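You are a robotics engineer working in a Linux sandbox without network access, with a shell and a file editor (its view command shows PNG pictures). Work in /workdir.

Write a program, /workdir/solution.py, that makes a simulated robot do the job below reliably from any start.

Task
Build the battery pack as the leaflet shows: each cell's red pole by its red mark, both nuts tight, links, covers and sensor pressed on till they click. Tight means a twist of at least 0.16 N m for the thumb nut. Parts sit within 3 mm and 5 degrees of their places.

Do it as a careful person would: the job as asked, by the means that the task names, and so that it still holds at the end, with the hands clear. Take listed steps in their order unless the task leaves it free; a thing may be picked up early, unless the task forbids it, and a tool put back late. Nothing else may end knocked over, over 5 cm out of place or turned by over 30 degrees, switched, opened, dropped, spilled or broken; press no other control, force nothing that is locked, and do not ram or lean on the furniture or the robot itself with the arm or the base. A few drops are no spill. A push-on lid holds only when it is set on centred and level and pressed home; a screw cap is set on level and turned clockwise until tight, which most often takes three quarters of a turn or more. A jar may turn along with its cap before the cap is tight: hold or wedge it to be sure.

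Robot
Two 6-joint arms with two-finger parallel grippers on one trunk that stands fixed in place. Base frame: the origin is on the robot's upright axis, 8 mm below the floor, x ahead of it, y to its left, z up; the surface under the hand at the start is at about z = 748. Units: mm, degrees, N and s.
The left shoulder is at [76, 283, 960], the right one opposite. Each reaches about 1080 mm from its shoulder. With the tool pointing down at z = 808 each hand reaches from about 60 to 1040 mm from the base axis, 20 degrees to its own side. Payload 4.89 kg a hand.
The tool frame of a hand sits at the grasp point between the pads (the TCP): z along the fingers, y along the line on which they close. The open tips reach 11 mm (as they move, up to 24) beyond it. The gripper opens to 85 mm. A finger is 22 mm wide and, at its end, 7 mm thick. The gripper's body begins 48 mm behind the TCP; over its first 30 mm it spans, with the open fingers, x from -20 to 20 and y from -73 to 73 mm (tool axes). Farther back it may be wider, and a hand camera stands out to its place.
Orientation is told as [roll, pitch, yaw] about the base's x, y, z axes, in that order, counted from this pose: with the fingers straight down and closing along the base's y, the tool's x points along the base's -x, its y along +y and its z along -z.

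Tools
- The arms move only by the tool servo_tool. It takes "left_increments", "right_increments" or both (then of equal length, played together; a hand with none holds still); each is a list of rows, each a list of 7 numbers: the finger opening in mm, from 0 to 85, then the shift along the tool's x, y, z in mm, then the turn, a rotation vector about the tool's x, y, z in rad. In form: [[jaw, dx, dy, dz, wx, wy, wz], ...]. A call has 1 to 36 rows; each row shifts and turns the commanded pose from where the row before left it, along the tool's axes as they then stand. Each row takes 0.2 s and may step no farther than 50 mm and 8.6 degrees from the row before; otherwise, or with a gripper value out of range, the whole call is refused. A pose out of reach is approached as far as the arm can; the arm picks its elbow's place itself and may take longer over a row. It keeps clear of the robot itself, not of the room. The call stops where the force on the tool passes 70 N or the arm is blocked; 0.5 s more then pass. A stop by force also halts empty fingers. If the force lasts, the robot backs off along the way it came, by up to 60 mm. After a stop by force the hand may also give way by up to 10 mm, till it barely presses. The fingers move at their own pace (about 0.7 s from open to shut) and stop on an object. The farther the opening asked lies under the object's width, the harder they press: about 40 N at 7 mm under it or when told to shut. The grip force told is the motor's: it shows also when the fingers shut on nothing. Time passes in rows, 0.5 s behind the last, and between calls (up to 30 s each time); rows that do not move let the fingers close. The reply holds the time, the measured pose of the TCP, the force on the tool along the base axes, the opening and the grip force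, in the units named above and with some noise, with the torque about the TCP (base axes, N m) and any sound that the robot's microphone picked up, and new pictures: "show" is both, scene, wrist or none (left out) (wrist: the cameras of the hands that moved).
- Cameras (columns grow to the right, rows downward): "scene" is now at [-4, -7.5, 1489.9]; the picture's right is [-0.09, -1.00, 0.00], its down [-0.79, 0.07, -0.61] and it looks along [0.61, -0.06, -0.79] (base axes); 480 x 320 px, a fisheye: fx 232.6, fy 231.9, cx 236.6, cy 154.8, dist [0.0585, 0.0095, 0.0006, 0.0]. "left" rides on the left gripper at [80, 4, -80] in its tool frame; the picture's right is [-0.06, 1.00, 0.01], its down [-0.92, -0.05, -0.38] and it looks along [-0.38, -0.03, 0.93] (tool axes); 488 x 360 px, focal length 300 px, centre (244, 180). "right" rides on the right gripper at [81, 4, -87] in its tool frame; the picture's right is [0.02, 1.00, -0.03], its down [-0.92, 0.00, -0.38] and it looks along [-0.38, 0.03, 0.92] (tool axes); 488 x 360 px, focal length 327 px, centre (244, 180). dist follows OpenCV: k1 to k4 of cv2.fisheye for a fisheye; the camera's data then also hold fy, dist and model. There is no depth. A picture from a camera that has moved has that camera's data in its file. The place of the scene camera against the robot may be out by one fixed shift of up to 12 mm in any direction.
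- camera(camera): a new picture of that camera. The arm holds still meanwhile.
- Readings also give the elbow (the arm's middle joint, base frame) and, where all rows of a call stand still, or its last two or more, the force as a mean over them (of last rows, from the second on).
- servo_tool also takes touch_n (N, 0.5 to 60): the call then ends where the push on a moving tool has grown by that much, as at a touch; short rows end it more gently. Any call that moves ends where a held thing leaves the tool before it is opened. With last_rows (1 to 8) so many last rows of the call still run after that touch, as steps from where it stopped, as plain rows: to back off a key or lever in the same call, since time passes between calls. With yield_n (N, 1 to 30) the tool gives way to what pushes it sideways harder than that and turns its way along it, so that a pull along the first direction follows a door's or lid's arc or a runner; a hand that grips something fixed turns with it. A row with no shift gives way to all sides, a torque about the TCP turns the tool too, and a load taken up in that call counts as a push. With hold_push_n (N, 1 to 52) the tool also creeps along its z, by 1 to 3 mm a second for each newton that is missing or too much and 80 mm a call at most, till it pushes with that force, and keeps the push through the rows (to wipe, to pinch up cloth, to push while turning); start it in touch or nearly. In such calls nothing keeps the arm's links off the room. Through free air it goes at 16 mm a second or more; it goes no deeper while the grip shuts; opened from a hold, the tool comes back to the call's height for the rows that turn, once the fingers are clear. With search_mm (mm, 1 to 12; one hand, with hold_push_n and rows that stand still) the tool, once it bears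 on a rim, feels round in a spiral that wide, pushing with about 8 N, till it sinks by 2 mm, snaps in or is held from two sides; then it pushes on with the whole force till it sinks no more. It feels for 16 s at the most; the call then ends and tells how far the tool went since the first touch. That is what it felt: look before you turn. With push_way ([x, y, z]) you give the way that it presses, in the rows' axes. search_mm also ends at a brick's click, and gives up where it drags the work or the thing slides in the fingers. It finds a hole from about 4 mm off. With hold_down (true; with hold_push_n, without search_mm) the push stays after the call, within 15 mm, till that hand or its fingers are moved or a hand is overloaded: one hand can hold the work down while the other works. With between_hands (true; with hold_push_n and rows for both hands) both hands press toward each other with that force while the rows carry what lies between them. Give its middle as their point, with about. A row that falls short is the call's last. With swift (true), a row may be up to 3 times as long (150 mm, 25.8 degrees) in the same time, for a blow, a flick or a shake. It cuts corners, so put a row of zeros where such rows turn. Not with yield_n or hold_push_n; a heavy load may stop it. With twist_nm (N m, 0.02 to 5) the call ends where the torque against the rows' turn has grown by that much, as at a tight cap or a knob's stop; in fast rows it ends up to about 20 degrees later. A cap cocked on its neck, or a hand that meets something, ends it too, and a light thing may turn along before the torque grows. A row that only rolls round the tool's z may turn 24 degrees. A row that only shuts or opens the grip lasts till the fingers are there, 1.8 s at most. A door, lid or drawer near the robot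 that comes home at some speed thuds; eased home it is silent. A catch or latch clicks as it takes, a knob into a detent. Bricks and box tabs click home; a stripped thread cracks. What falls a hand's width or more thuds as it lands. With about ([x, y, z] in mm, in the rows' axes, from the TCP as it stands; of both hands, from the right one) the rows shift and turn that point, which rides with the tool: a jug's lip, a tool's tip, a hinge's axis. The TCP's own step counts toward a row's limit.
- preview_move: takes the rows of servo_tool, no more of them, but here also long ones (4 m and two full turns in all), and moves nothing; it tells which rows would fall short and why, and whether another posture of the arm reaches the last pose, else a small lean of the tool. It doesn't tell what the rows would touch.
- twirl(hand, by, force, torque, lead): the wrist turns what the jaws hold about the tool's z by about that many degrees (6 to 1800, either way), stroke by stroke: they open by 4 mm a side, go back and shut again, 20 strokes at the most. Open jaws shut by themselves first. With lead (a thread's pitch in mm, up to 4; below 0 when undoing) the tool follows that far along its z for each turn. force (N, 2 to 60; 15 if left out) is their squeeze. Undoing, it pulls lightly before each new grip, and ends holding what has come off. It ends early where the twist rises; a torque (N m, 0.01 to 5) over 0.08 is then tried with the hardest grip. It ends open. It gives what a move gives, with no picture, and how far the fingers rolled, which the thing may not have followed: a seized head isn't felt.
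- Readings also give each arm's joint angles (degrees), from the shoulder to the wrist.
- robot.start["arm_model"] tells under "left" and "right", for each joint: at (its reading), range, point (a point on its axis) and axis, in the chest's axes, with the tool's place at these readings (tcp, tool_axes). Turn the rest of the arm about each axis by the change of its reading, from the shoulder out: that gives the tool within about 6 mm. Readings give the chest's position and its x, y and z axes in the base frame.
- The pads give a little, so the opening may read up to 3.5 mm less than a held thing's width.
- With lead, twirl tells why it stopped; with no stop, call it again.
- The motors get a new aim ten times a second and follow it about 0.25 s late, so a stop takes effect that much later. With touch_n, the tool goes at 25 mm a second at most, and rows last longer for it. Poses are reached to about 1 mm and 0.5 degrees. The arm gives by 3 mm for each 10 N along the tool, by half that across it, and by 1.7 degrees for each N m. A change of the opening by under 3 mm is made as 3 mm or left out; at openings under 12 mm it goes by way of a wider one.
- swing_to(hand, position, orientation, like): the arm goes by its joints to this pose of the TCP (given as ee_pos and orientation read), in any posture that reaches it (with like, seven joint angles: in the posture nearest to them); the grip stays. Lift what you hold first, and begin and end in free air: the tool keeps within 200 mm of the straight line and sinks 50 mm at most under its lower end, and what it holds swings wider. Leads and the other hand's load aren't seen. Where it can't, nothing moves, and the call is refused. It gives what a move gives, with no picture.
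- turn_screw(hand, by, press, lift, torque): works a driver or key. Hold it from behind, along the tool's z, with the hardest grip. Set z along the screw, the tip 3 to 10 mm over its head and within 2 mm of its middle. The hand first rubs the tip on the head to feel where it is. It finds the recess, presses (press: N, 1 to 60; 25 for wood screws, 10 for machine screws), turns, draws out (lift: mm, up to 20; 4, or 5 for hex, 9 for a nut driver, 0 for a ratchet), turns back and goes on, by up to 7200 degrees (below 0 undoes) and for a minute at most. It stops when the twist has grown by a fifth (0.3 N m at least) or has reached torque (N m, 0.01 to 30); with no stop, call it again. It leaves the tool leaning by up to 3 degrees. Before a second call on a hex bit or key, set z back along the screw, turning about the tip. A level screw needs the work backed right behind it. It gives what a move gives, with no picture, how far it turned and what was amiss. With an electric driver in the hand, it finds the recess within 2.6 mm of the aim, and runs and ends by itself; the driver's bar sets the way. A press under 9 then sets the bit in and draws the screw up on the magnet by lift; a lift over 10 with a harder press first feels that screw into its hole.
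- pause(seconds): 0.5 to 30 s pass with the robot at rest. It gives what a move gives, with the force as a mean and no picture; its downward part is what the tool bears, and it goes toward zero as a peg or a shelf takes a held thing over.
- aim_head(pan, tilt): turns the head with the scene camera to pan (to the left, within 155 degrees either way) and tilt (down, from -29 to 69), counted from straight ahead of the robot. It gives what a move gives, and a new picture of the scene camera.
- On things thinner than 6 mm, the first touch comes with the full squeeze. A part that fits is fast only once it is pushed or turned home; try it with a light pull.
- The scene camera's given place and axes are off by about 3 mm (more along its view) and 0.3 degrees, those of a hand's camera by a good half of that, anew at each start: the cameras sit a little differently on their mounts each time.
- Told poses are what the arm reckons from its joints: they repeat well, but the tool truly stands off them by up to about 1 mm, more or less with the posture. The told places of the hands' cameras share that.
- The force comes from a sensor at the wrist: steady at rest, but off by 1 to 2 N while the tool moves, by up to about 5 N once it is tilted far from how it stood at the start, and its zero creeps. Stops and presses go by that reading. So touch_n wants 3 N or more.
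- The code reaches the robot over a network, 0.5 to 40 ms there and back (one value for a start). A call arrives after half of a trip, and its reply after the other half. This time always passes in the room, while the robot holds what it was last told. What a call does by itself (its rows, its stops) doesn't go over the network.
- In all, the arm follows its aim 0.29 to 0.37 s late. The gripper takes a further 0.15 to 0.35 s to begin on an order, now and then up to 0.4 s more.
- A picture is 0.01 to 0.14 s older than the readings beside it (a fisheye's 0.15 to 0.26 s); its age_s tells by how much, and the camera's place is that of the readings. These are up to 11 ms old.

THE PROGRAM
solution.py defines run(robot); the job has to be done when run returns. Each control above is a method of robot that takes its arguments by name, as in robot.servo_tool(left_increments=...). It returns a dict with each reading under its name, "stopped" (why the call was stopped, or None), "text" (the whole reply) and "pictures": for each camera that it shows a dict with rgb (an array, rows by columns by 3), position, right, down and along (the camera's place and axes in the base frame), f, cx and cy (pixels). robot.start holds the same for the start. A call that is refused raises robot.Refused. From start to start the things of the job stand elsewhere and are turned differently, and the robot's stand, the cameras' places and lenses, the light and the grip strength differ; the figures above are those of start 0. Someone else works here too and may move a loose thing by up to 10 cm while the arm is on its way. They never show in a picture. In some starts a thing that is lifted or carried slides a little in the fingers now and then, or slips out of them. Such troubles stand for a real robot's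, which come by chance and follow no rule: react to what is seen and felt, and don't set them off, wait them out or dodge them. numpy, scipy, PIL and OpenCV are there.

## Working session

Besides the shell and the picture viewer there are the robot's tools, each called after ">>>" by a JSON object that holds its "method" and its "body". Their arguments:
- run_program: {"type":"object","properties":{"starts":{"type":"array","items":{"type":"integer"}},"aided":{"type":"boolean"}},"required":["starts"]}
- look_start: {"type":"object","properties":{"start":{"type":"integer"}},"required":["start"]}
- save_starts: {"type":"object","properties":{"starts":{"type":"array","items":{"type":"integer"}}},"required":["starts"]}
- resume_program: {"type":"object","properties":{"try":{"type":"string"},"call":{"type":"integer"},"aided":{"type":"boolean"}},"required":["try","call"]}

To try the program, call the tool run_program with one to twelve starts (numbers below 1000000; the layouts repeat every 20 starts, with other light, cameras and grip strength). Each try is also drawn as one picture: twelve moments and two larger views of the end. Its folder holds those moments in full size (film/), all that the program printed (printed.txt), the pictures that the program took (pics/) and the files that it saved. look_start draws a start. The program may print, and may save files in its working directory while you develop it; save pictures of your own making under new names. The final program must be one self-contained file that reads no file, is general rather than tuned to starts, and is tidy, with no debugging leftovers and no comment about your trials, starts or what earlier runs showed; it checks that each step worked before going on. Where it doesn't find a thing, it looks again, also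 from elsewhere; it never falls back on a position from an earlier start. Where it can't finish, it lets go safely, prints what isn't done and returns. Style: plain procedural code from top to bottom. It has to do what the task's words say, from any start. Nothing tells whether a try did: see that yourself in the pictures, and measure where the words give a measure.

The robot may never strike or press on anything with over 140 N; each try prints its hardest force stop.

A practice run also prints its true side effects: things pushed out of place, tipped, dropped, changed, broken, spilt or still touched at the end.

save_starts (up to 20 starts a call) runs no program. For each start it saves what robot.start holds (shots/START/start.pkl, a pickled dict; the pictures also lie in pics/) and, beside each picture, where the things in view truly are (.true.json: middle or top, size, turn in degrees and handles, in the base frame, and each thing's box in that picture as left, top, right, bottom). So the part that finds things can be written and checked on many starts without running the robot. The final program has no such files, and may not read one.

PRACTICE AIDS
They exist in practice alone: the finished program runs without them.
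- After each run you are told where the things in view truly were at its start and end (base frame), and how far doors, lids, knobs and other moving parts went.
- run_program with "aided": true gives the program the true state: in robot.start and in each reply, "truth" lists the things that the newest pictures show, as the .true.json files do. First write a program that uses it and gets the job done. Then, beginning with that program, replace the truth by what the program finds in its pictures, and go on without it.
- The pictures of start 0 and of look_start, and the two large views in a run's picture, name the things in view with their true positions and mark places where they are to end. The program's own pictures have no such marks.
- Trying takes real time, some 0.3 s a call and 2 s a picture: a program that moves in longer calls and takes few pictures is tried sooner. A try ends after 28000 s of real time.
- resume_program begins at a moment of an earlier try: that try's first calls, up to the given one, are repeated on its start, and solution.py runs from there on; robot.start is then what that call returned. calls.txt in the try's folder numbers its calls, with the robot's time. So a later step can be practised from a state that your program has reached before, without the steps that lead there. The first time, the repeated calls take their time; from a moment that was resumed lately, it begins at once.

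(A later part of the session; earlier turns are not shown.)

View /workdir/v/m0.jpg

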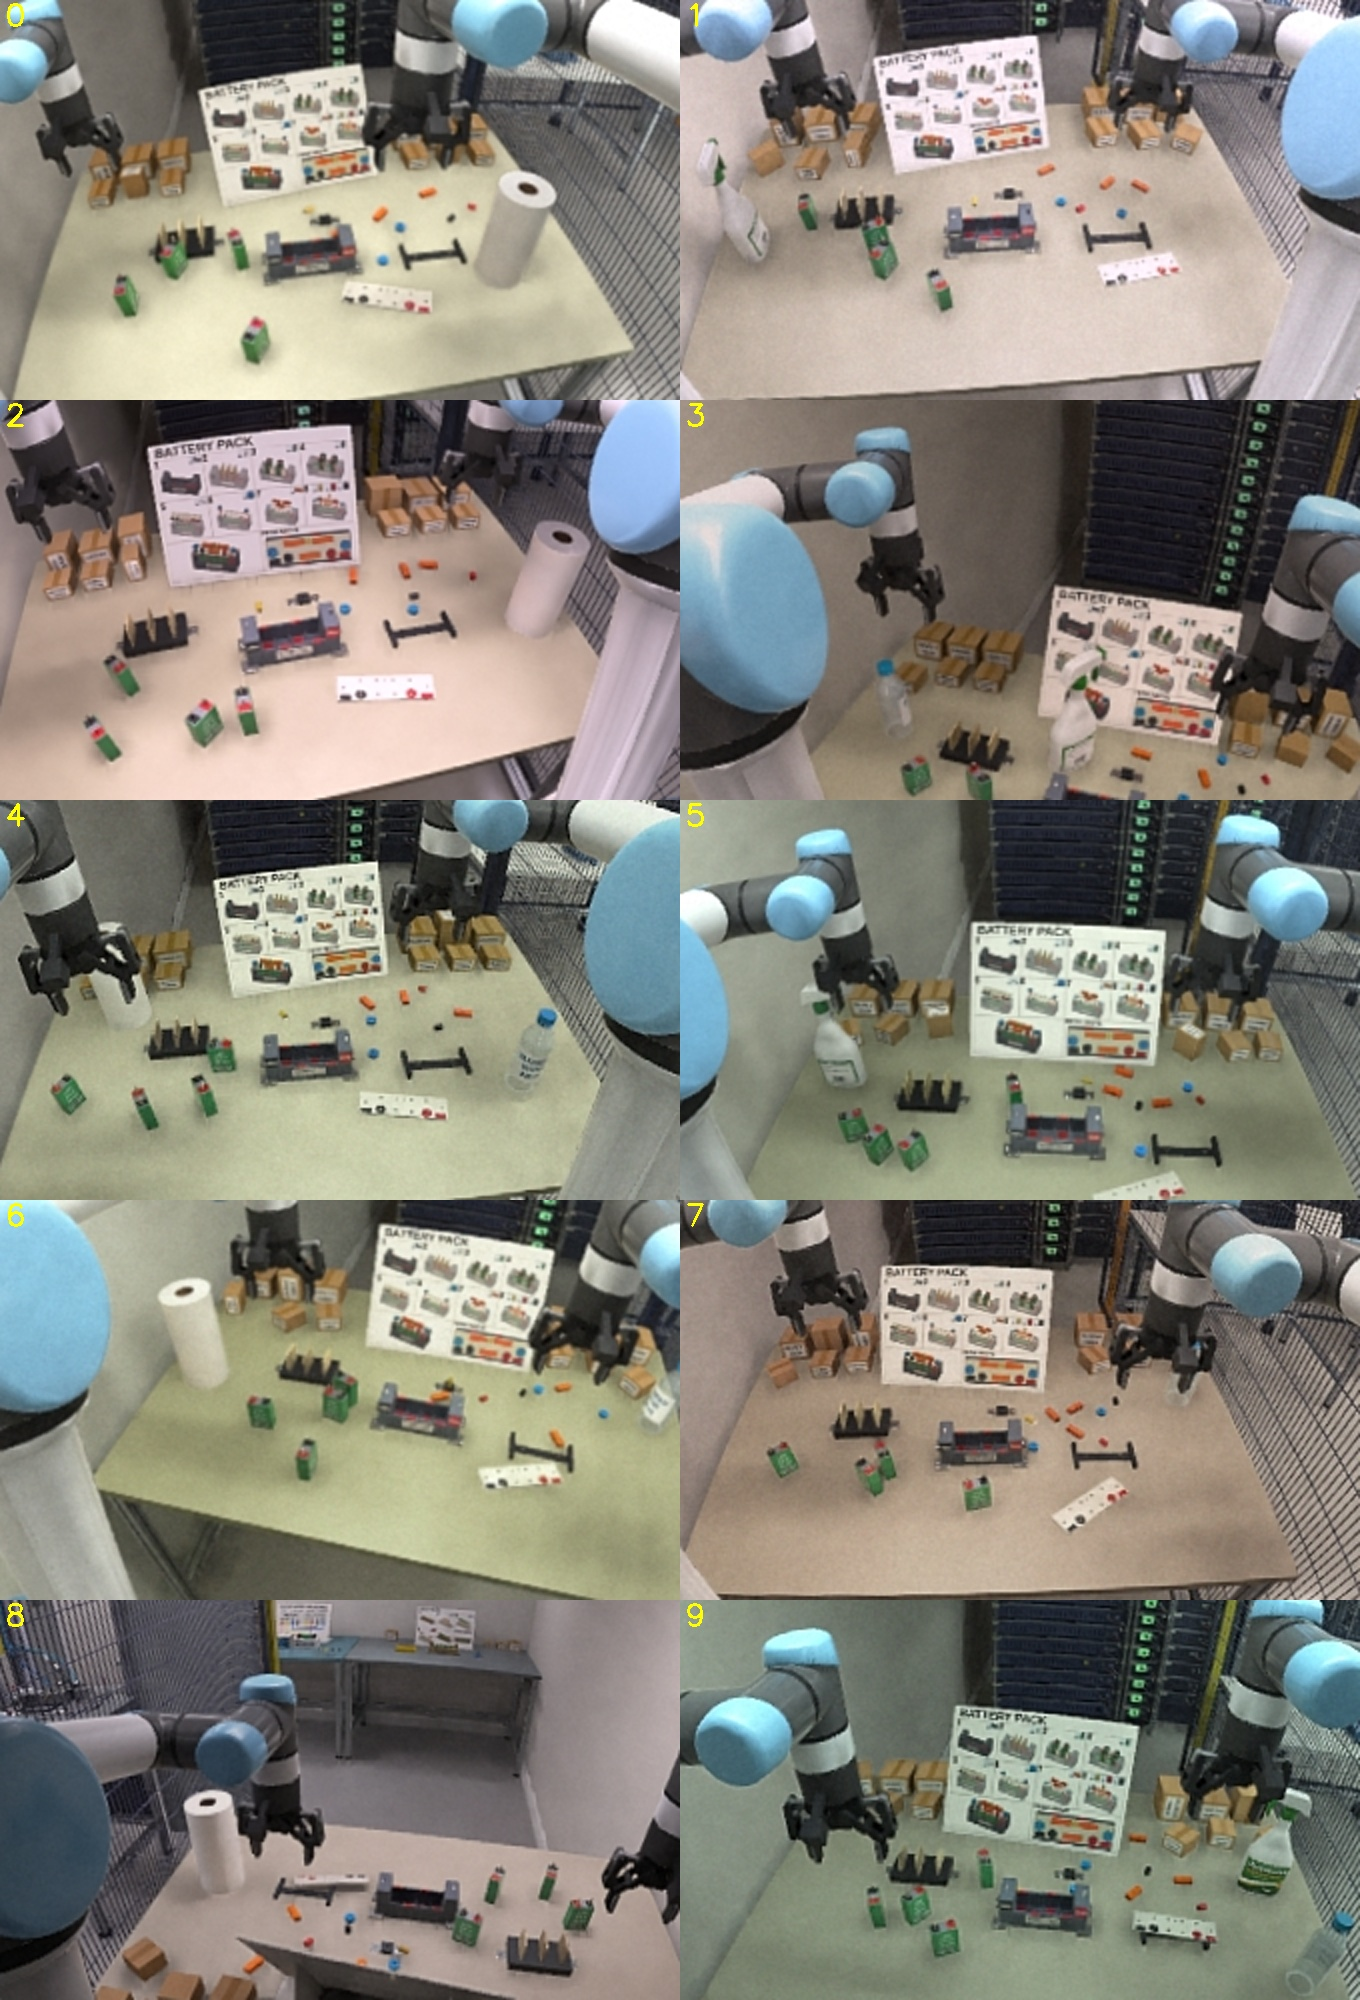

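View /workdir/v/m10.jpg

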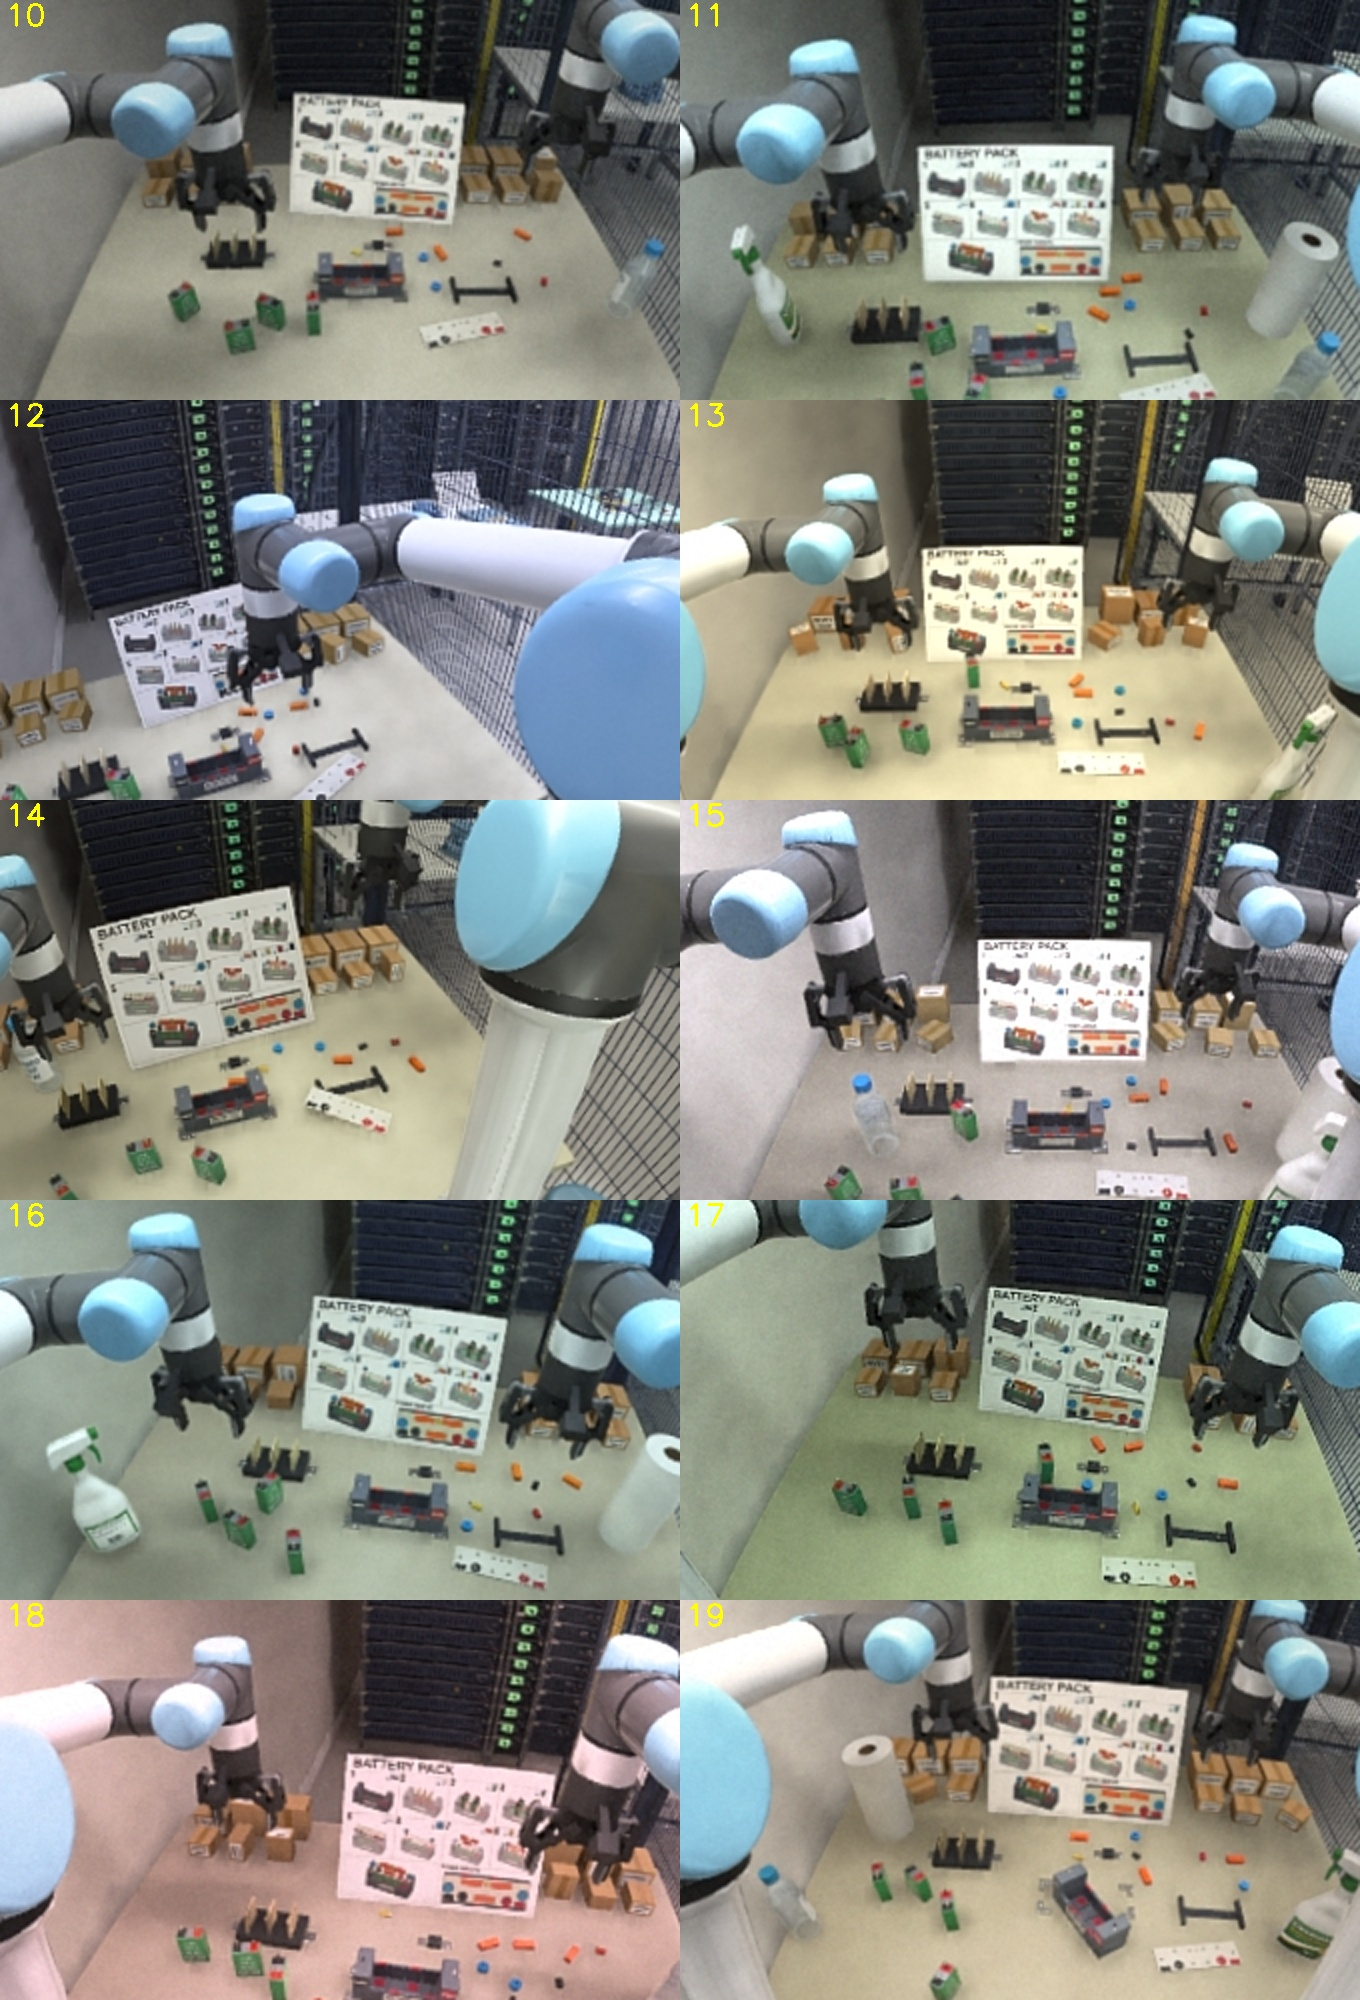

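```bash
cd /workdir && cat > tr.py <<'E'
import json,sys
def truth(s):
    T={}
    for c in ['scene','left','right']:
        for t in json.load(open(f'/workdir/shots/{s}/pics/000_{c}.true.json'))['things']:
            T[(t['name'],tuple(t.get('centre',[])))]=t
    return [t for k,t in sorted(T.items())]
if __name__=='__main__':
    for s in sys.argv[1:]:
        for t in truth(s): print(s,t['name'],t['centre'],t['size'],t['yaw'],t['tilt'],t['foot_top_z'],{a:b for a,b in t.items() if a not in('name','centre','size','yaw','tilt','foot_top_z','box')} or '')
E
python3 tr.py 8 9 14; python3 -c "
import pickle
for s in range(20):
    d=pickle.load(open(f'shots/{s}/start.pkl','rb'))
    print(s,d['left_ee_pos'],d['right_ee_pos'],d['head pan, tilt'],d['chest position'],[ (p['f']) for p in d['pictures'].values()])
"
```

```text
8 cell link [584.0, 378.0, 740.0] [45.0, 14.0, 17.0] -23.0 90 [733.0, 747.0] 
8 cell link [634.0, 163.0, 740.0] [45.0, 14.0, 17.0] 1.0 90 [733.0, 747.0] 
8 cell link [757.0, 352.0, 740.0] [45.0, 14.0, 17.0] -139.0 90 [733.0, 747.0] 
8 heat barrier [762.0, -161.0, 769.0] [3.0, 60.0, 63.0] 95.0 0 [737.0, 800.0] 
8 heat barrier [766.0, -205.0, 769.0] [3.0, 60.0, 63.0] 95.0 0 [737.0, 800.0] 
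8 heat barrier [769.0, -249.0, 769.0] [3.0, 60.0, 63.0] 95.0 0 [737.0, 800.0] 
8 pole cover [677.0, 289.0, 741.0] [16.0, 16.0, 20.0] -29.0 90 [733.0, 749.0] 
8 pole cover [738.0, 217.0, 743.0] [16.0, 16.0, 20.0] 75.0 0 [733.0, 753.0] 
8 prismatic cell [782.0, -40.0, 779.0] [27.0, 53.0, 91.0] 164.0 0 [733.0, 824.0] 
8 prismatic cell [897.0, -296.0, 779.0] [27.0, 53.0, 91.0] 12.0 0 [733.0, 824.0] 
8 prismatic cell [950.0, -94.0, 779.0] [27.0, 53.0, 91.0] 74.0 0 [733.0, 824.0] 
8 prismatic cell [1002.0, -228.0, 779.0] [27.0, 53.0, 91.0] 79.0 0 [733.0, 824.0] 
8 temperature sensor [708.0, 88.0, 744.0] [12.0, 12.0, 31.0] -118.0 112 [732.0, 756.0] 
8 thumb nut [661.0, 97.0, 741.0] [24.0, 24.0, 15.0] 65.0 0 [733.0, 748.0] 
8 thumb nut [774.0, 222.0, 741.0] [24.0, 24.0, 15.0] -121.0 0 [733.0, 748.0] 
8 top frame [891.0, 302.0, 746.0] [182.0, 55.0, 6.0] 108.0 21 [733.0, 758.0] 
9 cell link [764.0, -278.0, 753.0] [43.0, 13.0, 16.0] -47.0 90 [747.0, 760.0] 
9 cell link [808.0, -402.0, 753.0] [43.0, 13.0, 16.0] -91.0 90 [747.0, 760.0] 
9 cell link [958.0, -323.0, 753.0] [43.0, 13.0, 16.0] -98.0 90 [747.0, 760.0] 
9 heat barrier [826.0, 147.0, 780.0] [3.0, 57.0, 60.0] -96.0 2 [750.0, 810.0] 
9 heat barrier [831.0, 191.0, 780.0] [3.0, 57.0, 60.0] -96.0 2 [750.0, 810.0] 
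9 heat barrier [835.0, 231.0, 780.0] [3.0, 57.0, 60.0] -96.0 2 [750.0, 810.0] 
9 pole cover [723.0, -424.0, 754.0] [15.0, 15.0, 19.0] -72.0 90 [746.0, 761.0] 
9 pole cover [835.0, -323.0, 756.0] [15.0, 15.0, 19.0] -75.0 0 [747.0, 765.0] 
9 prismatic cell [606.0, 115.0, 790.0] [25.0, 51.0, 86.0] -158.0 0 [746.0, 833.0] 
9 prismatic cell [686.0, 262.0, 790.0] [25.0, 51.0, 86.0] 104.0 0 [746.0, 833.0] 
9 prismatic cell [692.0, 181.0, 790.0] [25.0, 51.0, 86.0] -134.0 0 [746.0, 833.0] 
9 prismatic cell [804.0, 46.0, 790.0] [25.0, 51.0, 86.0] -77.0 0 [746.0, 833.0] 
9 temperature sensor [766.0, -31.0, 752.0] [11.0, 11.0, 29.0] -125.0 90 [746.0, 758.0] 
9 thumb nut [772.0, -149.0, 754.0] [22.0, 22.0, 14.0] 116.0 0 [746.0, 761.0] 
9 thumb nut [850.0, -181.0, 754.0] [22.0, 22.0, 14.0] 133.0 0 [746.0, 761.0] 
9 top frame [657.0, -345.0, 763.0] [173.0, 52.0, 6.0] -101.0 0 [760.0, 766.0] 
14 cell link [572.0, -565.0, 753.0] [43.0, 13.0, 16.0] -176.0 90 [747.0, 760.0] 
14 cell link [652.0, -420.0, 753.0] [43.0, 13.0, 16.0] -115.0 90 [747.0, 760.0] 
14 cell link [686.0, -187.0, 755.0] [43.0, 13.0, 16.0] -115.0 0 [747.0, 763.0] 
14 heat barrier [756.0, 89.0, 780.0] [3.0, 56.0, 60.0] -97.0 0 [751.0, 810.0] 
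14 heat barrier [761.0, 131.0, 780.0] [3.0, 56.0, 60.0] -97.0 0 [751.0, 810.0] 
14 heat barrier [766.0, 172.0, 780.0] [3.0, 56.0, 60.0] -97.0 0 [751.0, 810.0] 
14 pole cover [654.0, -559.0, 754.0] [15.0, 15.0, 19.0] 77.0 90 [747.0, 762.0] 
14 pole cover [672.0, -483.0, 754.0] [15.0, 15.0, 19.0] -90.0 90 [747.0, 762.0] 
14 prismatic cell [471.0, 242.0, 790.0] [25.0, 50.0, 86.0] -161.0 0 [747.0, 832.0] 
14 prismatic cell [489.0, -64.0, 790.0] [25.0, 50.0, 86.0] -49.0 0 [747.0, 832.0] 
14 prismatic cell [538.0, 197.0, 790.0] [25.0, 50.0, 86.0] 110.0 0 [747.0, 832.0] 
14 prismatic cell [560.0, 42.0, 790.0] [25.0, 50.0, 86.0] 173.0 0 [747.0, 832.0] 
14 temperature sensor [705.0, -248.0, 752.0] [11.0, 11.0, 29.0] -125.0 90 [747.0, 758.0] 
14 thumb nut [712.0, -393.0, 754.0] [22.0, 22.0, 14.0] -108.0 0 [747.0, 761.0] 
14 thumb nut [747.0, -303.0, 754.0] [22.0, 22.0, 14.0] 98.0 0 [747.0, 761.0] 
14 top frame [515.0, -360.0, 759.0] [172.0, 52.0, 6.0] -135.0 6 [747.0, 772.0] 
0 [679.1, 357.0, 1060.0] [532.9, -172.9, 1112.5] [-5.2, 52.1] [0.1, -0.1, 960.0] [232.6, 327.1, 299.8]
1 [624.4, 281.4, 1050.6] [694.8, -275.9, 997.5] [-1.1, 56.9] [0.1, 0.1, 960.0] [235.2, 308.5, 309.3]
2 [585.9, 287.7, 1121.2] [708.2, -357.9, 1030.0] [-8.0, 55.4] [-0.1, 0.1, 960.1] [240.6, 335.6, 340.6]
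3 [596.6, 478.4, 1100.5] [553.2, -92.7, 1084.7] [21.7, 42.9] [-0.2, -0.1, 959.8] [241.8, 322.5, 280.8]
4 [528.1, 188.1, 1106.3] [650.1, -323.3, 1062.4] [-11.1, 52.8] [-0.1, -0.1, 960.2] [242.9, 302.0, 291.3]
5 [633.4, 390.4, 1033.0] [632.6, -179.8, 1067.4] [6.7, 48.0] [-0.1, 0.0, 959.9] [239.3, 317.3, 277.4]
6 [657.2, 251.9, 1078.3] [571.6, -204.0, 1060.7] [10.2, 57.2] [-0.1, 0.0, 960.0] [236.1, 343.9, 310.2]
7 [612.2, 300.8, 1100.3] [522.6, -202.7, 1066.1] [1.3, 55.5] [-0.1, -0.1, 960.1] [231.1, 323.8, 284.1]
8 [617.5, 301.2, 1014.8] [592.8, -277.1, 1049.1] [15.8, 42.4] [0.2, -0.0, 960.0] [241.5, 295.2, 318.9]
9 [517.2, 216.2, 1065.5] [555.0, -307.1, 1116.3] [0.4, 46.6] [-0.0, -0.0, 960.0] [247.7, 343.4, 287.0]
10 [580.6, 193.9, 1028.8] [660.6, -318.6, 1103.6] [2.5, 47.8] [-0.1, 0.1, 960.0] [241.8, 317.1, 326.0]
11 [554.0, 239.0, 1039.6] [682.4, -244.6, 1036.6] [-0.6, 48.4] [-0.1, -0.0, 960.1] [238.7, 284.7, 293.1]
12 [639.3, 353.6, 1024.7] [579.7, -178.6, 1045.9] [-21.4, 41.0] [-0.0, -0.0, 960.2] [238.1, 311.3, 332.3]
13 [668.2, 195.8, 1003.2] [671.7, -377.1, 1025.6] [-3.0, 45.2] [-0.0, 0.2, 960.0] [227.5, 290.4, 315.4]
14 [642.1, 78.1, 1010.4] [649.7, -467.1, 1109.4] [-25.5, 51.9] [0.1, 0.0, 959.8] [234.6, 287.9, 342.8]
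15 [536.9, 160.9, 1104.8] [654.4, -401.7, 1034.0] [-5.5, 47.9] [-0.1, -0.1, 960.1] [232.4, 278.3, 287.0]
16 [487.6, 342.1, 1047.6] [541.6, -144.5, 1061.5] [12.5, 51.1] [0.0, -0.1, 960.0] [237.1, 276.3, 301.3]
17 [576.6, 221.8, 1108.9] [503.6, -245.5, 1046.7] [7.1, 52.2] [0.0, 0.1, 960.2] [232.2, 274.5, 332.2]
18 [642.8, 297.2, 1025.5] [525.8, -194.2, 1096.9] [11.0, 46.3] [0.0, -0.2, 959.8] [244.8, 315.8, 320.7]
19 [661.4, 151.5, 1027.1] [691.4, -348.4, 1016.2] [1.2, 55.9] [0.1, 0.2, 960.0] [219.2, 295.6, 313.5]
```

```bash
cd /workdir && cat > lib0.py <<'E'
import numpy as np, cv2, pickle
from scipy.spatial.transform import Rotation as Rot
R0=np.diag([-1.,1.,-1.])
S={}
def rpy(r,p,y): return Rot.from_euler('xyz',[r,p,y],degrees=True).as_matrix()@R0
def pose(h):
    r=S['r']; return np.array(r[h+'_ee_pos'],float), rpy(*r[h+'_orientation'])
def rows_to(p0,Ra,p1,Rb,jaw,step=45.,turn=8.):
    rv=Rot.from_matrix(Ra.T@Rb).as_rotvec()
    n=int(max(1,np.ceil(np.linalg.norm(p1-p0)/step),np.ceil(np.degrees(np.linalg.norm(rv))/turn)))
    rows=[];R=Ra
    dR=Rot.from_rotvec(rv/n).as_matrix()
    for i in range(n):
        rows.append([float(jaw)]+list(map(float,R.T@(p1-p0)/n))+list(map(float,rv/n)));R=R@dR
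    return rows
def move(robot,h,p,R=None,jaw=None,step=45.,**kw):
    p0,Ra=pose(h)
    if R is None:R=Ra
    if jaw is None: jaw=S.get(h+'jaw',85)
    S[h+'jaw']=jaw
    rows=rows_to(p0,Ra,np.array(p,float),R,jaw,step)
    for i in range(0,len(rows),36):
        S['r']=robot.servo_tool(**{h+'_increments':rows[i:i+36]},**kw)
        if S['r']['stopped']: print('stopped',S['r']['stopped']);break
    q,Q=pose(h)
    print(h,'t',S['r']['time_s'],'to',np.round(p,1),'err',np.round(q-p,2),np.round(np.degrees(Rot.from_matrix(Q@R.T).as_rotvec()),2),'F',S['r'][h+'_ft_force'],'w',S['r'][h+'_grip_width'])
    return S['r']
E
cat lib0.py > solution.py; cat >> solution.py <<'E'
def run(robot):
    S['r']=robot.start
    print([a for a in dir(robot) if not a.startswith('_')])
    def snap(h):
        r=robot.camera(camera=h); S['r']=r
        return r
    move(robot,'left',[560,330,1060])
    move(robot,'right',[640,-20,1060])
    r=snap('right'); print(r['text']); print(r.get('truth'))
    move(robot,'right',[660,-20,930]);snap('right')
    move(robot,'right',[680,-20,880]);snap('right')
    move(robot,'right',[740,0,990],rpy(0,-40,0));snap('right')
    for y in (110,0,-100):
        move(robot,'right',[880,y,1000],rpy(0,-45,0));snap('right')
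        move(robot,'right',[860,y,900],rpy(0,-40,0));snap('right')
    move(robot,'right',[760,-120,900],rpy(0,0,0));snap('right')
    move(robot,'right',[800,-70,810],rpy(0,0,0));snap('right')
    move(robot,'right',[850,-210,800],rpy(0,0,0));snap('right')
    move(robot,'right',[880,-28,800],rpy(0,0,0));snap('right')
    move(robot,'right',[800,-200,900],rpy(0,0,0));snap('right')
    move(robot,'right',[600,-174,840],rpy(0,0,0));snap('right')
    move(robot,'right',[700,-181,790],rpy(0,0,0));snap('right')
    move(robot,'right',[600,-174,1000],rpy(0,0,0))
    move(robot,'left',[630,364,880]);snap('left')
    move(robot,'left',[800,261,880]);snap('left')
    move(robot,'left',[700,261,1000]);snap('left')
E
```

```text
(no output)
```

>>> {"method": "run_program", "body": {"starts": [0], "aided": true}}

```text
start 0: the program crashed; ended at 3 s after 3 calls; force stops 0; side effects: none; picture: runs/003_start0/film.png
truly, at the start (base frame, mm): prismatic cell middle [713.0, 130.0, 793.0], turned -71.0 degrees; prismatic cell middle [473.0, 89.0, 793.0], turned -116.0 degrees; prismatic cell middle [702.0, 271.0, 793.0], turned 66.0 degrees; prismatic cell middle [607.0, 364.0, 793.0], turned 93.0 degrees; heat barrier middle [773.0, 305.0, 783.0], turned -86.0 degrees; heat barrier middle [776.0, 261.0, 783.0], turned -86.0 degrees; heat barrier middle [779.0, 217.0, 783.0], turned -86.0 degrees; top frame middle [581.0, -174.0, 751.0], turned -105.0 degrees; thumb nut middle [679.0, -181.0, 755.0], turned -115.0 degrees; thumb nut middle [782.0, -239.0, 755.0], turned 26.0 degrees; cell link middle [771.0, -99.0, 755.0], turned -91.0 degrees; cell link middle [834.0, -200.0, 755.0], turned 140.0 degrees; cell link middle [911.0, -336.0, 755.0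], turned 111.0 degrees; pole cover middle [807.0, -370.0, 756.0], turned 135.0 degrees; temperature sensor middle [868.0, -28.0, 754.0], turned -58.0 degrees; paper towel roll middle [638.0, -437.0, 863.0], turned -131.0 degrees
truly, at the end (base frame, mm): prismatic cell middle [713.0, 130.0, 793.0], turned -71.0 degrees; prismatic cell middle [473.0, 89.0, 793.0], turned -116.0 degrees; prismatic cell middle [702.0, 271.0, 793.0], turned 66.0 degrees; prismatic cell middle [607.0, 364.0, 793.0], turned 93.0 degrees; heat barrier middle [773.0, 305.0, 783.0], turned -86.0 degrees; heat barrier middle [776.0, 261.0, 783.0], turned -86.0 degrees; heat barrier middle [779.0, 217.0, 783.0], turned -86.0 degrees; top frame middle [581.0, -174.0, 751.0], turned -105.0 degrees; thumb nut middle [679.0, -181.0, 755.0], turned -115.0 degrees; thumb nut middle [782.0, -239.0, 755.0], turned 26.0 degrees; cell link middle [771.0, -99.0, 755.0], turned -91.0 degrees; cell link middle [834.0, -200.0, 755.0], turned 140.0 degrees; cell link middle [911.0, -336.0, 755.0], turned 111.0 degrees; temperature sensor middle [868.0, -28.0, 754.0], turned -58.0 degrees; pack case middle [689.0, -25.0, 793.0], turned -86.0 degrees
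[748.0, 838.0]}, {'name': 'prismatic cell', 'centre': [702.0, 271.0, 793.0], 'size': [27.0, 53.0, 90.0], 'yaw': 66.0, 'tilt': 0, 'foot_top_z': [748.0, 838.0]}, {'name': 'prismatic cell', 'centre': [607.0, 364.0, 793.0], 'size': [27.0, 53.0, 90.0], 'yaw': 93.0, 'tilt': 0, 'foot_top_z': [748.0, 838.0]}, {'name': 'heat barrier', 'centre': [773.0, 305.0, 783.0], 'size': [3.0, 59.0, 63.0], 'yaw': -86.0, 'tilt': 0, 'foot_top_z': [752.0, 815.0]}, {'name': 'heat barrier', 'centre': [776.0, 261.0, 783.0], 'size': [3.0, 59.0, 63.0], 'yaw': -86.0, 'tilt': 0, 'foot_top_z': [752.0, 815.0]}, {'name': 'heat barrier', 'centre': [779.0, 217.0, 783.0], 'size': [3.0, 59.0, 63.0], 'yaw': -86.0, 'tilt': 0, 'foot_top_z': [752.0, 815.0]}, {'name': 'top frame', 'centre': [581.0, -174.0, 751.0], 'size': [182.0, 55.0, 6.0], 'yaw': -105.0, 'tilt': 0, 'foot_top_z': [748.0, 754.0]}, {'name': 'thumb nut', 'centre': [679.0, -181.0, 755.0], 'size': [24.0, 24.0, 15.0], 'yaw': -115.0, 'tilt': 0, 'foot_top_z': [748.0, 763.0]}, {'name': 'thumb nut', 'centre': [782.0, -239.0, 755.0], 'size': [24.0, 24.0, 15.0], 'yaw': 26.0, 'tilt': 0, 'foot_top_z': [748.0, 763.0]}, {'name': 'cell link', 'centre': [771.0, -99.0, 755.0], 'size': [45.0, 14.0, 17.0], 'yaw': -91.0, 'tilt': 90, 'foot_top_z': [748.0, 762.0]}, {'name': 'cell link', 'centre': [834.0, -200.0, 755.0], 'size': [45.0, 14.0, 17.0], 'yaw': 140.0, 'tilt': 90, 'foot_top_z': [748.0, 762.0]}, {'name': 'cell link', 'centre': [911.0, -336.0, 755.0], 'size': [45.0, 14.0, 17.0], 'yaw': 111.0, 'tilt': 90, 'foot_top_z': [748.0, 762.0]}, {'name': 'temperature sensor', 'centre': [868.0, -28.0, 754.0], 'size': [12.0, 12.0, 30.0], 'yaw': -58.0, 'tilt': 90, 'foot_top_z': [748.0, 760.0]}, {'name': 'pack case', 'centre': [689.0, -25.0, 793.0], 'size': [182.0, 67.0, 90.0],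 'yaw': -86.0, 'tilt': 0, 'foot_top_z': [748.0, 838.0]}]
Traceback (most recent call last):
  File "solution.py", line 37, in run
    move(robot,'right',[660,-20,930]);snap('right')
    ~~~~^^^^^^^^^^^^^^^^^^^^^^^^^^^^^
  File "solution.py", line 17, in move
    p0,Ra=pose(h)
          ~~~~^^^
  File "solution.py", line 7, in pose
    r=S['r']; return np.array(r[h+'_ee_pos'],float), rpy(*r[h+'_orientation'])
                              ~^^^^^^^^^^^^^
KeyError: 'right_ee_pos'
```

```bash
cd /workdir && cut -c1-400 runs/003_start0/printed.txt | head -20; ls -R runs/003_start0; sed -i "s/r=robot.camera(camera=h); S\['r'\]=r/r=robot.camera(camera=h)/; s/print(r\['text'\]); print(r.get('truth'))/print(r.keys())/" solution.py
```

```text
['Refused', 'start']
left t 1.3 to [ 560  330 1060] err [-0.3 -0.2  0.5] [ 0.  -0.2  0.1] F [-0.1, -0.2, -1.1] w 85.2
right t 2.9 to [ 640  -20 1060] err [ 0.   0.5 -0.3] [-0.2  0.1  0. ] F [-0.1, -0.5, 0.3] w 85.2
taken
[{'name': 'prismatic cell', 'centre': [713.0, 130.0, 793.0], 'size': [27.0, 53.0, 90.0], 'yaw': -71.0, 'tilt': 0, 'foot_top_z': [748.0, 838.0]}, {'name': 'prismatic cell', 'centre': [473.0, 89.0, 793.0], 'size': [27.0, 53.0, 90.0], 'yaw': -116.0, 'tilt': 0, 'foot_top_z': [748.0, 838.0]}, {'name': 'prismatic cell', 'centre': [702.0, 271.0, 793.0], 'size': [27.0, 53.0, 90.0], 'yaw': 66.0, 'tilt': 0,
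Traceback (most recent call last):
  File "solution.py", line 37, in run
    move(robot,'right',[660,-20,930]);snap('right')
    ~~~~^^^^^^^^^^^^^^^^^^^^^^^^^^^^^
  File "solution.py", line 17, in move
    p0,Ra=pose(h)
          ~~~~^^^
  File "solution.py", line 7, in pose
    r=S['r']; return np.array(r[h+'_ee_pos'],float), rpy(*r[h+'_orientation'])
                              ~^^^^^^^^^^^^^
KeyError: 'right_ee_pos'
runs/003_start0:
calls.txt
film
film.png
pics
printed.txt
solution.py

runs/003_start0/film:
00_0s.png
01_0s.png
02_0s.png
03_0s.png
04_0s.png
05_0s.png
06_3s.png
07_3s.png
08_3s.png
09_3s.png
10_3s.png
11_3s.png

runs/003_start0/pics:
000_left.json
000_left.png
000_right.json
000_right.png
000_scene.json
000_scene.png
003_right.json
003_right.png
```

>>> {"method": "run_program", "body": {"starts": [0], "aided": true}}

```text
start 0: the program ran to its end; ended at 38 s after 42 calls; force stops 1, the hardest at 70 N; side effects: none; picture: runs/004_start0/film.png
truly, at the start (base frame, mm): prismatic cell middle [713.0, 130.0, 793.0], turned -71.0 degrees; prismatic cell middle [473.0, 89.0, 793.0], turned -116.0 degrees; prismatic cell middle [702.0, 271.0, 793.0], turned 66.0 degrees; prismatic cell middle [607.0, 364.0, 793.0], turned 93.0 degrees; heat barrier middle [773.0, 305.0, 783.0], turned -86.0 degrees; heat barrier middle [776.0, 261.0, 783.0], turned -86.0 degrees; heat barrier middle [779.0, 217.0, 783.0], turned -86.0 degrees; top frame middle [581.0, -174.0, 751.0], turned -105.0 degrees; thumb nut middle [679.0, -181.0, 755.0], turned -115.0 degrees; thumb nut middle [782.0, -239.0, 755.0], turned 26.0 degrees; cell link middle [771.0, -99.0, 755.0], turned -91.0 degrees; cell link middle [834.0, -200.0, 755.0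], turned 140.0 degrees; cell link middle [911.0, -336.0, 755.0], turned 111.0 degrees; pole cover middle [807.0, -370.0, 756.0], turned 135.0 degrees; temperature sensor middle [868.0, -28.0, 754.0], turned -58.0 degrees; paper towel roll middle [638.0, -437.0, 863.0], turned -131.0 degrees
truly, at the end (base frame, mm): prismatic cell middle [713.0, 130.0, 793.0], turned -71.0 degrees; prismatic cell middle [473.0, 89.0, 793.0], turned -116.0 degrees; prismatic cell middle [702.0, 271.0, 793.0], turned 66.0 degrees; prismatic cell middle [607.0, 364.0, 793.0], turned 93.0 degrees; heat barrier middle [773.0, 305.0, 783.0], turned -86.0 degrees; heat barrier middle [776.0, 261.0, 783.0], turned -86.0 degrees; heat barrier middle [779.0, 217.0, 783.0], turned -86.0 degrees; top frame middle [581.0, -174.0, 751.0], turned -105.0 degrees; thumb nut middle [679.0, -181.0, 755.0], turned -115.0 degrees; thumb nut middle [782.0, -239.0, 755.0], turned 26.0 degrees; cell link middle [771.0, -99.0, 755.0], turned -91.0 degrees; cell link middle [834.0, -200.0, 755.0], turned 140.0 degrees; cell link middle [911.0, -336.0, 755.0], turned 111.0 degrees; pole cover middle [848.0, -436.0, 756.0], turned 73.0 degrees; temperature sensor middle [868.0, -28.0, 754.0], turned -58.0 degrees; pack case middle [690.0, -24.0, 793.0], turned -86.0 degrees
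['Refused', 'start']
left t 1.3 to [ 560  330 1060] err [-0.2 -0.2  0.1] [ 0.  -0.2  0.1] F [-0.5, 0.1, -0.9] w 85.2
right t 2.9 to [ 640  -20 1060] err [ 0.1  0.4 -0.9] [-0.2  0.1  0. ] F [-0.1, -0.5, 0.2] w 85.2
dict_keys(['stopped', 'text', 'taken', 'truth', 'pictures'])
right t 4.2 to [660 -20 930] err [ 0.5 -0.4  1.1] [ 0.1 -0.1 -0. ] F [0.2, -0.3, 0.6] w 85.2
right t 5.3 to [680 -20 880] err [-0.3  0.2 -0.3] [ 0.   0.1 -0. ] F [0.3, -0.4, 0.5] w 85.2
right t 7.2 to [740   0 990] err [ 0.  -0.5  0. ] [0.15 0.1  0.23] F [-0.1, 1.1, 0.8] w 85.2
right t 9.0 to [ 880  110 1000] err [ 0.5 -0.3  0.4] [ 0.07 -0.1  -0.23] F [0.2, 0.8, 1.4] w 85.2
right t 10.3 to [860 110 900] err [-0.5  0.3 -0.2] [-0.08 -0.4  -0.16] F [0.7, 1.5, 0.8] w 85.2
right t 11.8 to [ 880    0 1000] err [ 1.4 -0.3  0.2] [-0.07  0.3   0.13] F [0.3, 1.6, 0.7] w 85.2
right t 13.1 to [860   0 900] err [-0.4  0.8  0.2] [-0.15 -0.    0.07] F [0.8, 1.2, 1.2] w 85.2
right t 14.6 to [ 880 -100 1000] err [-0.3 -1.5 -0.4] [0.07 0.1  0.17] F [1.0, 1.2, 0.0] w 85.2
right t 15.9 to [ 860 -100  900] err [ 0.2  0.5 -0.4] [-0.08 -0.4  -0.26] F [0.1, 0.7, 1.2] w 85.2
right t 17.8 to [ 760 -120  900] err [0.  0.6 0.3] [ 0.1  0.4 -0.2] F [0.3, -0.3, 0.7] w 85.2
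right t 19.1 to [800 -70 810] err [ 0.  -0.2  0.7] [0.  0.  0.3] F [-0.5, 0.4, 0.4] w 85.2
right t 20.6 to [ 850 -210  800] err [ 0.2  0.3 -0.9] [ 0.2 -0.1 -0.1] F [0.5, 0.1, 0.6] w 85.2
right t 22.5 to [880 -28 800] err [-0.4  0.1 -0.2] [-0.2  0.  -0.1] F [0.0, -0.8, -0.1] w 85.2
right t 25.1 to [ 800 -200  900] err [ 0.6  0.2 -0.3] [-0.1  0.  -0.1] F [0.4, 0.2, -0.2] w 85.2
right t 27.7 to [ 600 -174  840] err [ 0.1 -1.6  0.1] [-0.   0.2  0.4] F [1.0, 0.2, -0.1] w 85.2
stopped stopped in row 3 (right hand): the force on the tool passed its limit at 70 N (the readings are from after the stop); the commanded pose is now the measured one
right t 29.1 to [ 700 -181  790] err [-17.1   1.2   9.7] [ 0.4  0.3 -0.1] F [0.2, -0.4, 0.1] w 85.2
right t 30.8 to [ 600 -174 1000] err [-0.9  0.4 -0.4] [-0.1 -0.2 -0.1] F [0.4, -0.1, -0.4] w 85.2
left t 32.5 to [630 364 880] err [ 0.7  0.  -0.5] [0.  0.1 0. ] F [0.0, 0.0, -0.3] w 85.2
left t 35.1 to [800 261 880] err [-0.3  1.4  1.8] [ 0.  -0.1  0. ] F [-0.1, -0.6, -0.3] w 85.2
left t 37.5 to [ 700  261 1000] err [ 0.5 -1.3 -1. ] [0. 0. 0.] F [-0.8, 0.2, -0.6] w 85.2
```

```bash
cd /workdir && cat > sheet.py <<'E'
import sys,cv2,numpy as np,glob,os
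# usage: sheet.py out cols scale files...
out,cols,sc=sys.argv[1],int(sys.argv[2]),float(sys.argv[3])
ims=[]
for f in sys.argv[4:]:
    im=cv2.imread(f); im=cv2.resize(im,None,fx=sc,fy=sc,interpolation=cv2.INTER_CUBIC if sc>1 else cv2.INTER_AREA)
    cv2.putText(im,os.path.basename(f)[:-4],(5,18),0,.55,(0,255,255),2); ims.append(im)
H=max(i.shape[0] for i in ims);W=max(i.shape[1] for i in ims)
ims=[np.pad(i,((0,H-i.shape[0]),(0,W-i.shape[1]),(0,0))) for i in ims]
while len(ims)%cols: ims.append(np.zeros_like(ims[0]))
cv2.imwrite(out,np.vstack([np.hstack(ims[i:i+cols]) for i in range(0,len(ims),cols)]),[cv2.IMWRITE_JPEG_QUALITY,92])
E
ls runs/004_start0/pics/*.png; cat runs/004_start0/calls.txt | head -8; P=runs/004_start0/pics; python3 sheet.py v/a.jpg 2 1.7 $P/009_right.png $P/011_right.png $P/015_right.png $P/019_right.png $P/013_right.png $P/021_right.png
```

```text
runs/004_start0/pics/000_left.png
runs/004_start0/pics/000_right.png
runs/004_start0/pics/000_scene.png
runs/004_start0/pics/003_right.png
runs/004_start0/pics/005_right.png
runs/004_start0/pics/008_right.png
runs/004_start0/pics/010_right.png
runs/004_start0/pics/012_right.png
runs/004_start0/pics/014_right.png
runs/004_start0/pics/017_right.png
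runs/004_start0/pics/019_right.png
runs/004_start0/pics/021_right.png
runs/004_start0/pics/023_right.png
runs/004_start0/pics/026_right.png
runs/004_start0/pics/028_right.png
runs/004_start0/pics/030_right.png
runs/004_start0/pics/032_right.png
runs/004_start0/pics/035_right.png
runs/004_start0/pics/037_right.png
runs/004_start0/pics/039_right.png
runs/004_start0/pics/043_left.png
runs/004_start0/pics/045_left.png
runs/004_start0/pics/048_left.png
1 1.3 s servo_tool
2 2.9 s servo_tool
3 3.0 s camera
4 4.2 s servo_tool
5 4.3 s camera
6 5.3 s servo_tool
7 5.4 s camera
8 7.2 s servo_tool[ WARN:0@0.009] global loadsave.cpp:275 findDecoder imread_('runs/004_start0/pics/009_right.png'): can't open/read file: check file path/integrity
Traceback (most recent call last):
  File "/workdir/sheet.py", line 6, in <module>
    im=cv2.imread(f); im=cv2.resize(im,None,fx=sc,fy=sc,interpolation=cv2.INTER_CUBIC if sc>1 else cv2.INTER_AREA)
                         ~~~~~~~~~~^^^^^^^^^^^^^^^^^^^^^^^^^^^^^^^^^^^^^^^^^^^^^^^^^^^^^^^^^^^^^^^^^^^^^^^^^^^^^^^
cv2.error: OpenCV(4.12.0) /io/opencv/modules/imgproc/src/resize.cpp:4208: error: (-215:Assertion failed) !ssize.empty() in function 'resize'
```

View /workdir/v/a.jpg

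```text
The path /workdir/v/a.jpg does not exist. Please provide a valid path.
```

```bash
cd /workdir && P=runs/004_start0/pics; python3 sheet.py v/a.jpg 2 1.7 $P/010_right.png $P/012_right.png $P/017_right.png $P/021_right.png $P/014_right.png $P/023_right.png
```

```text
(no output)
```

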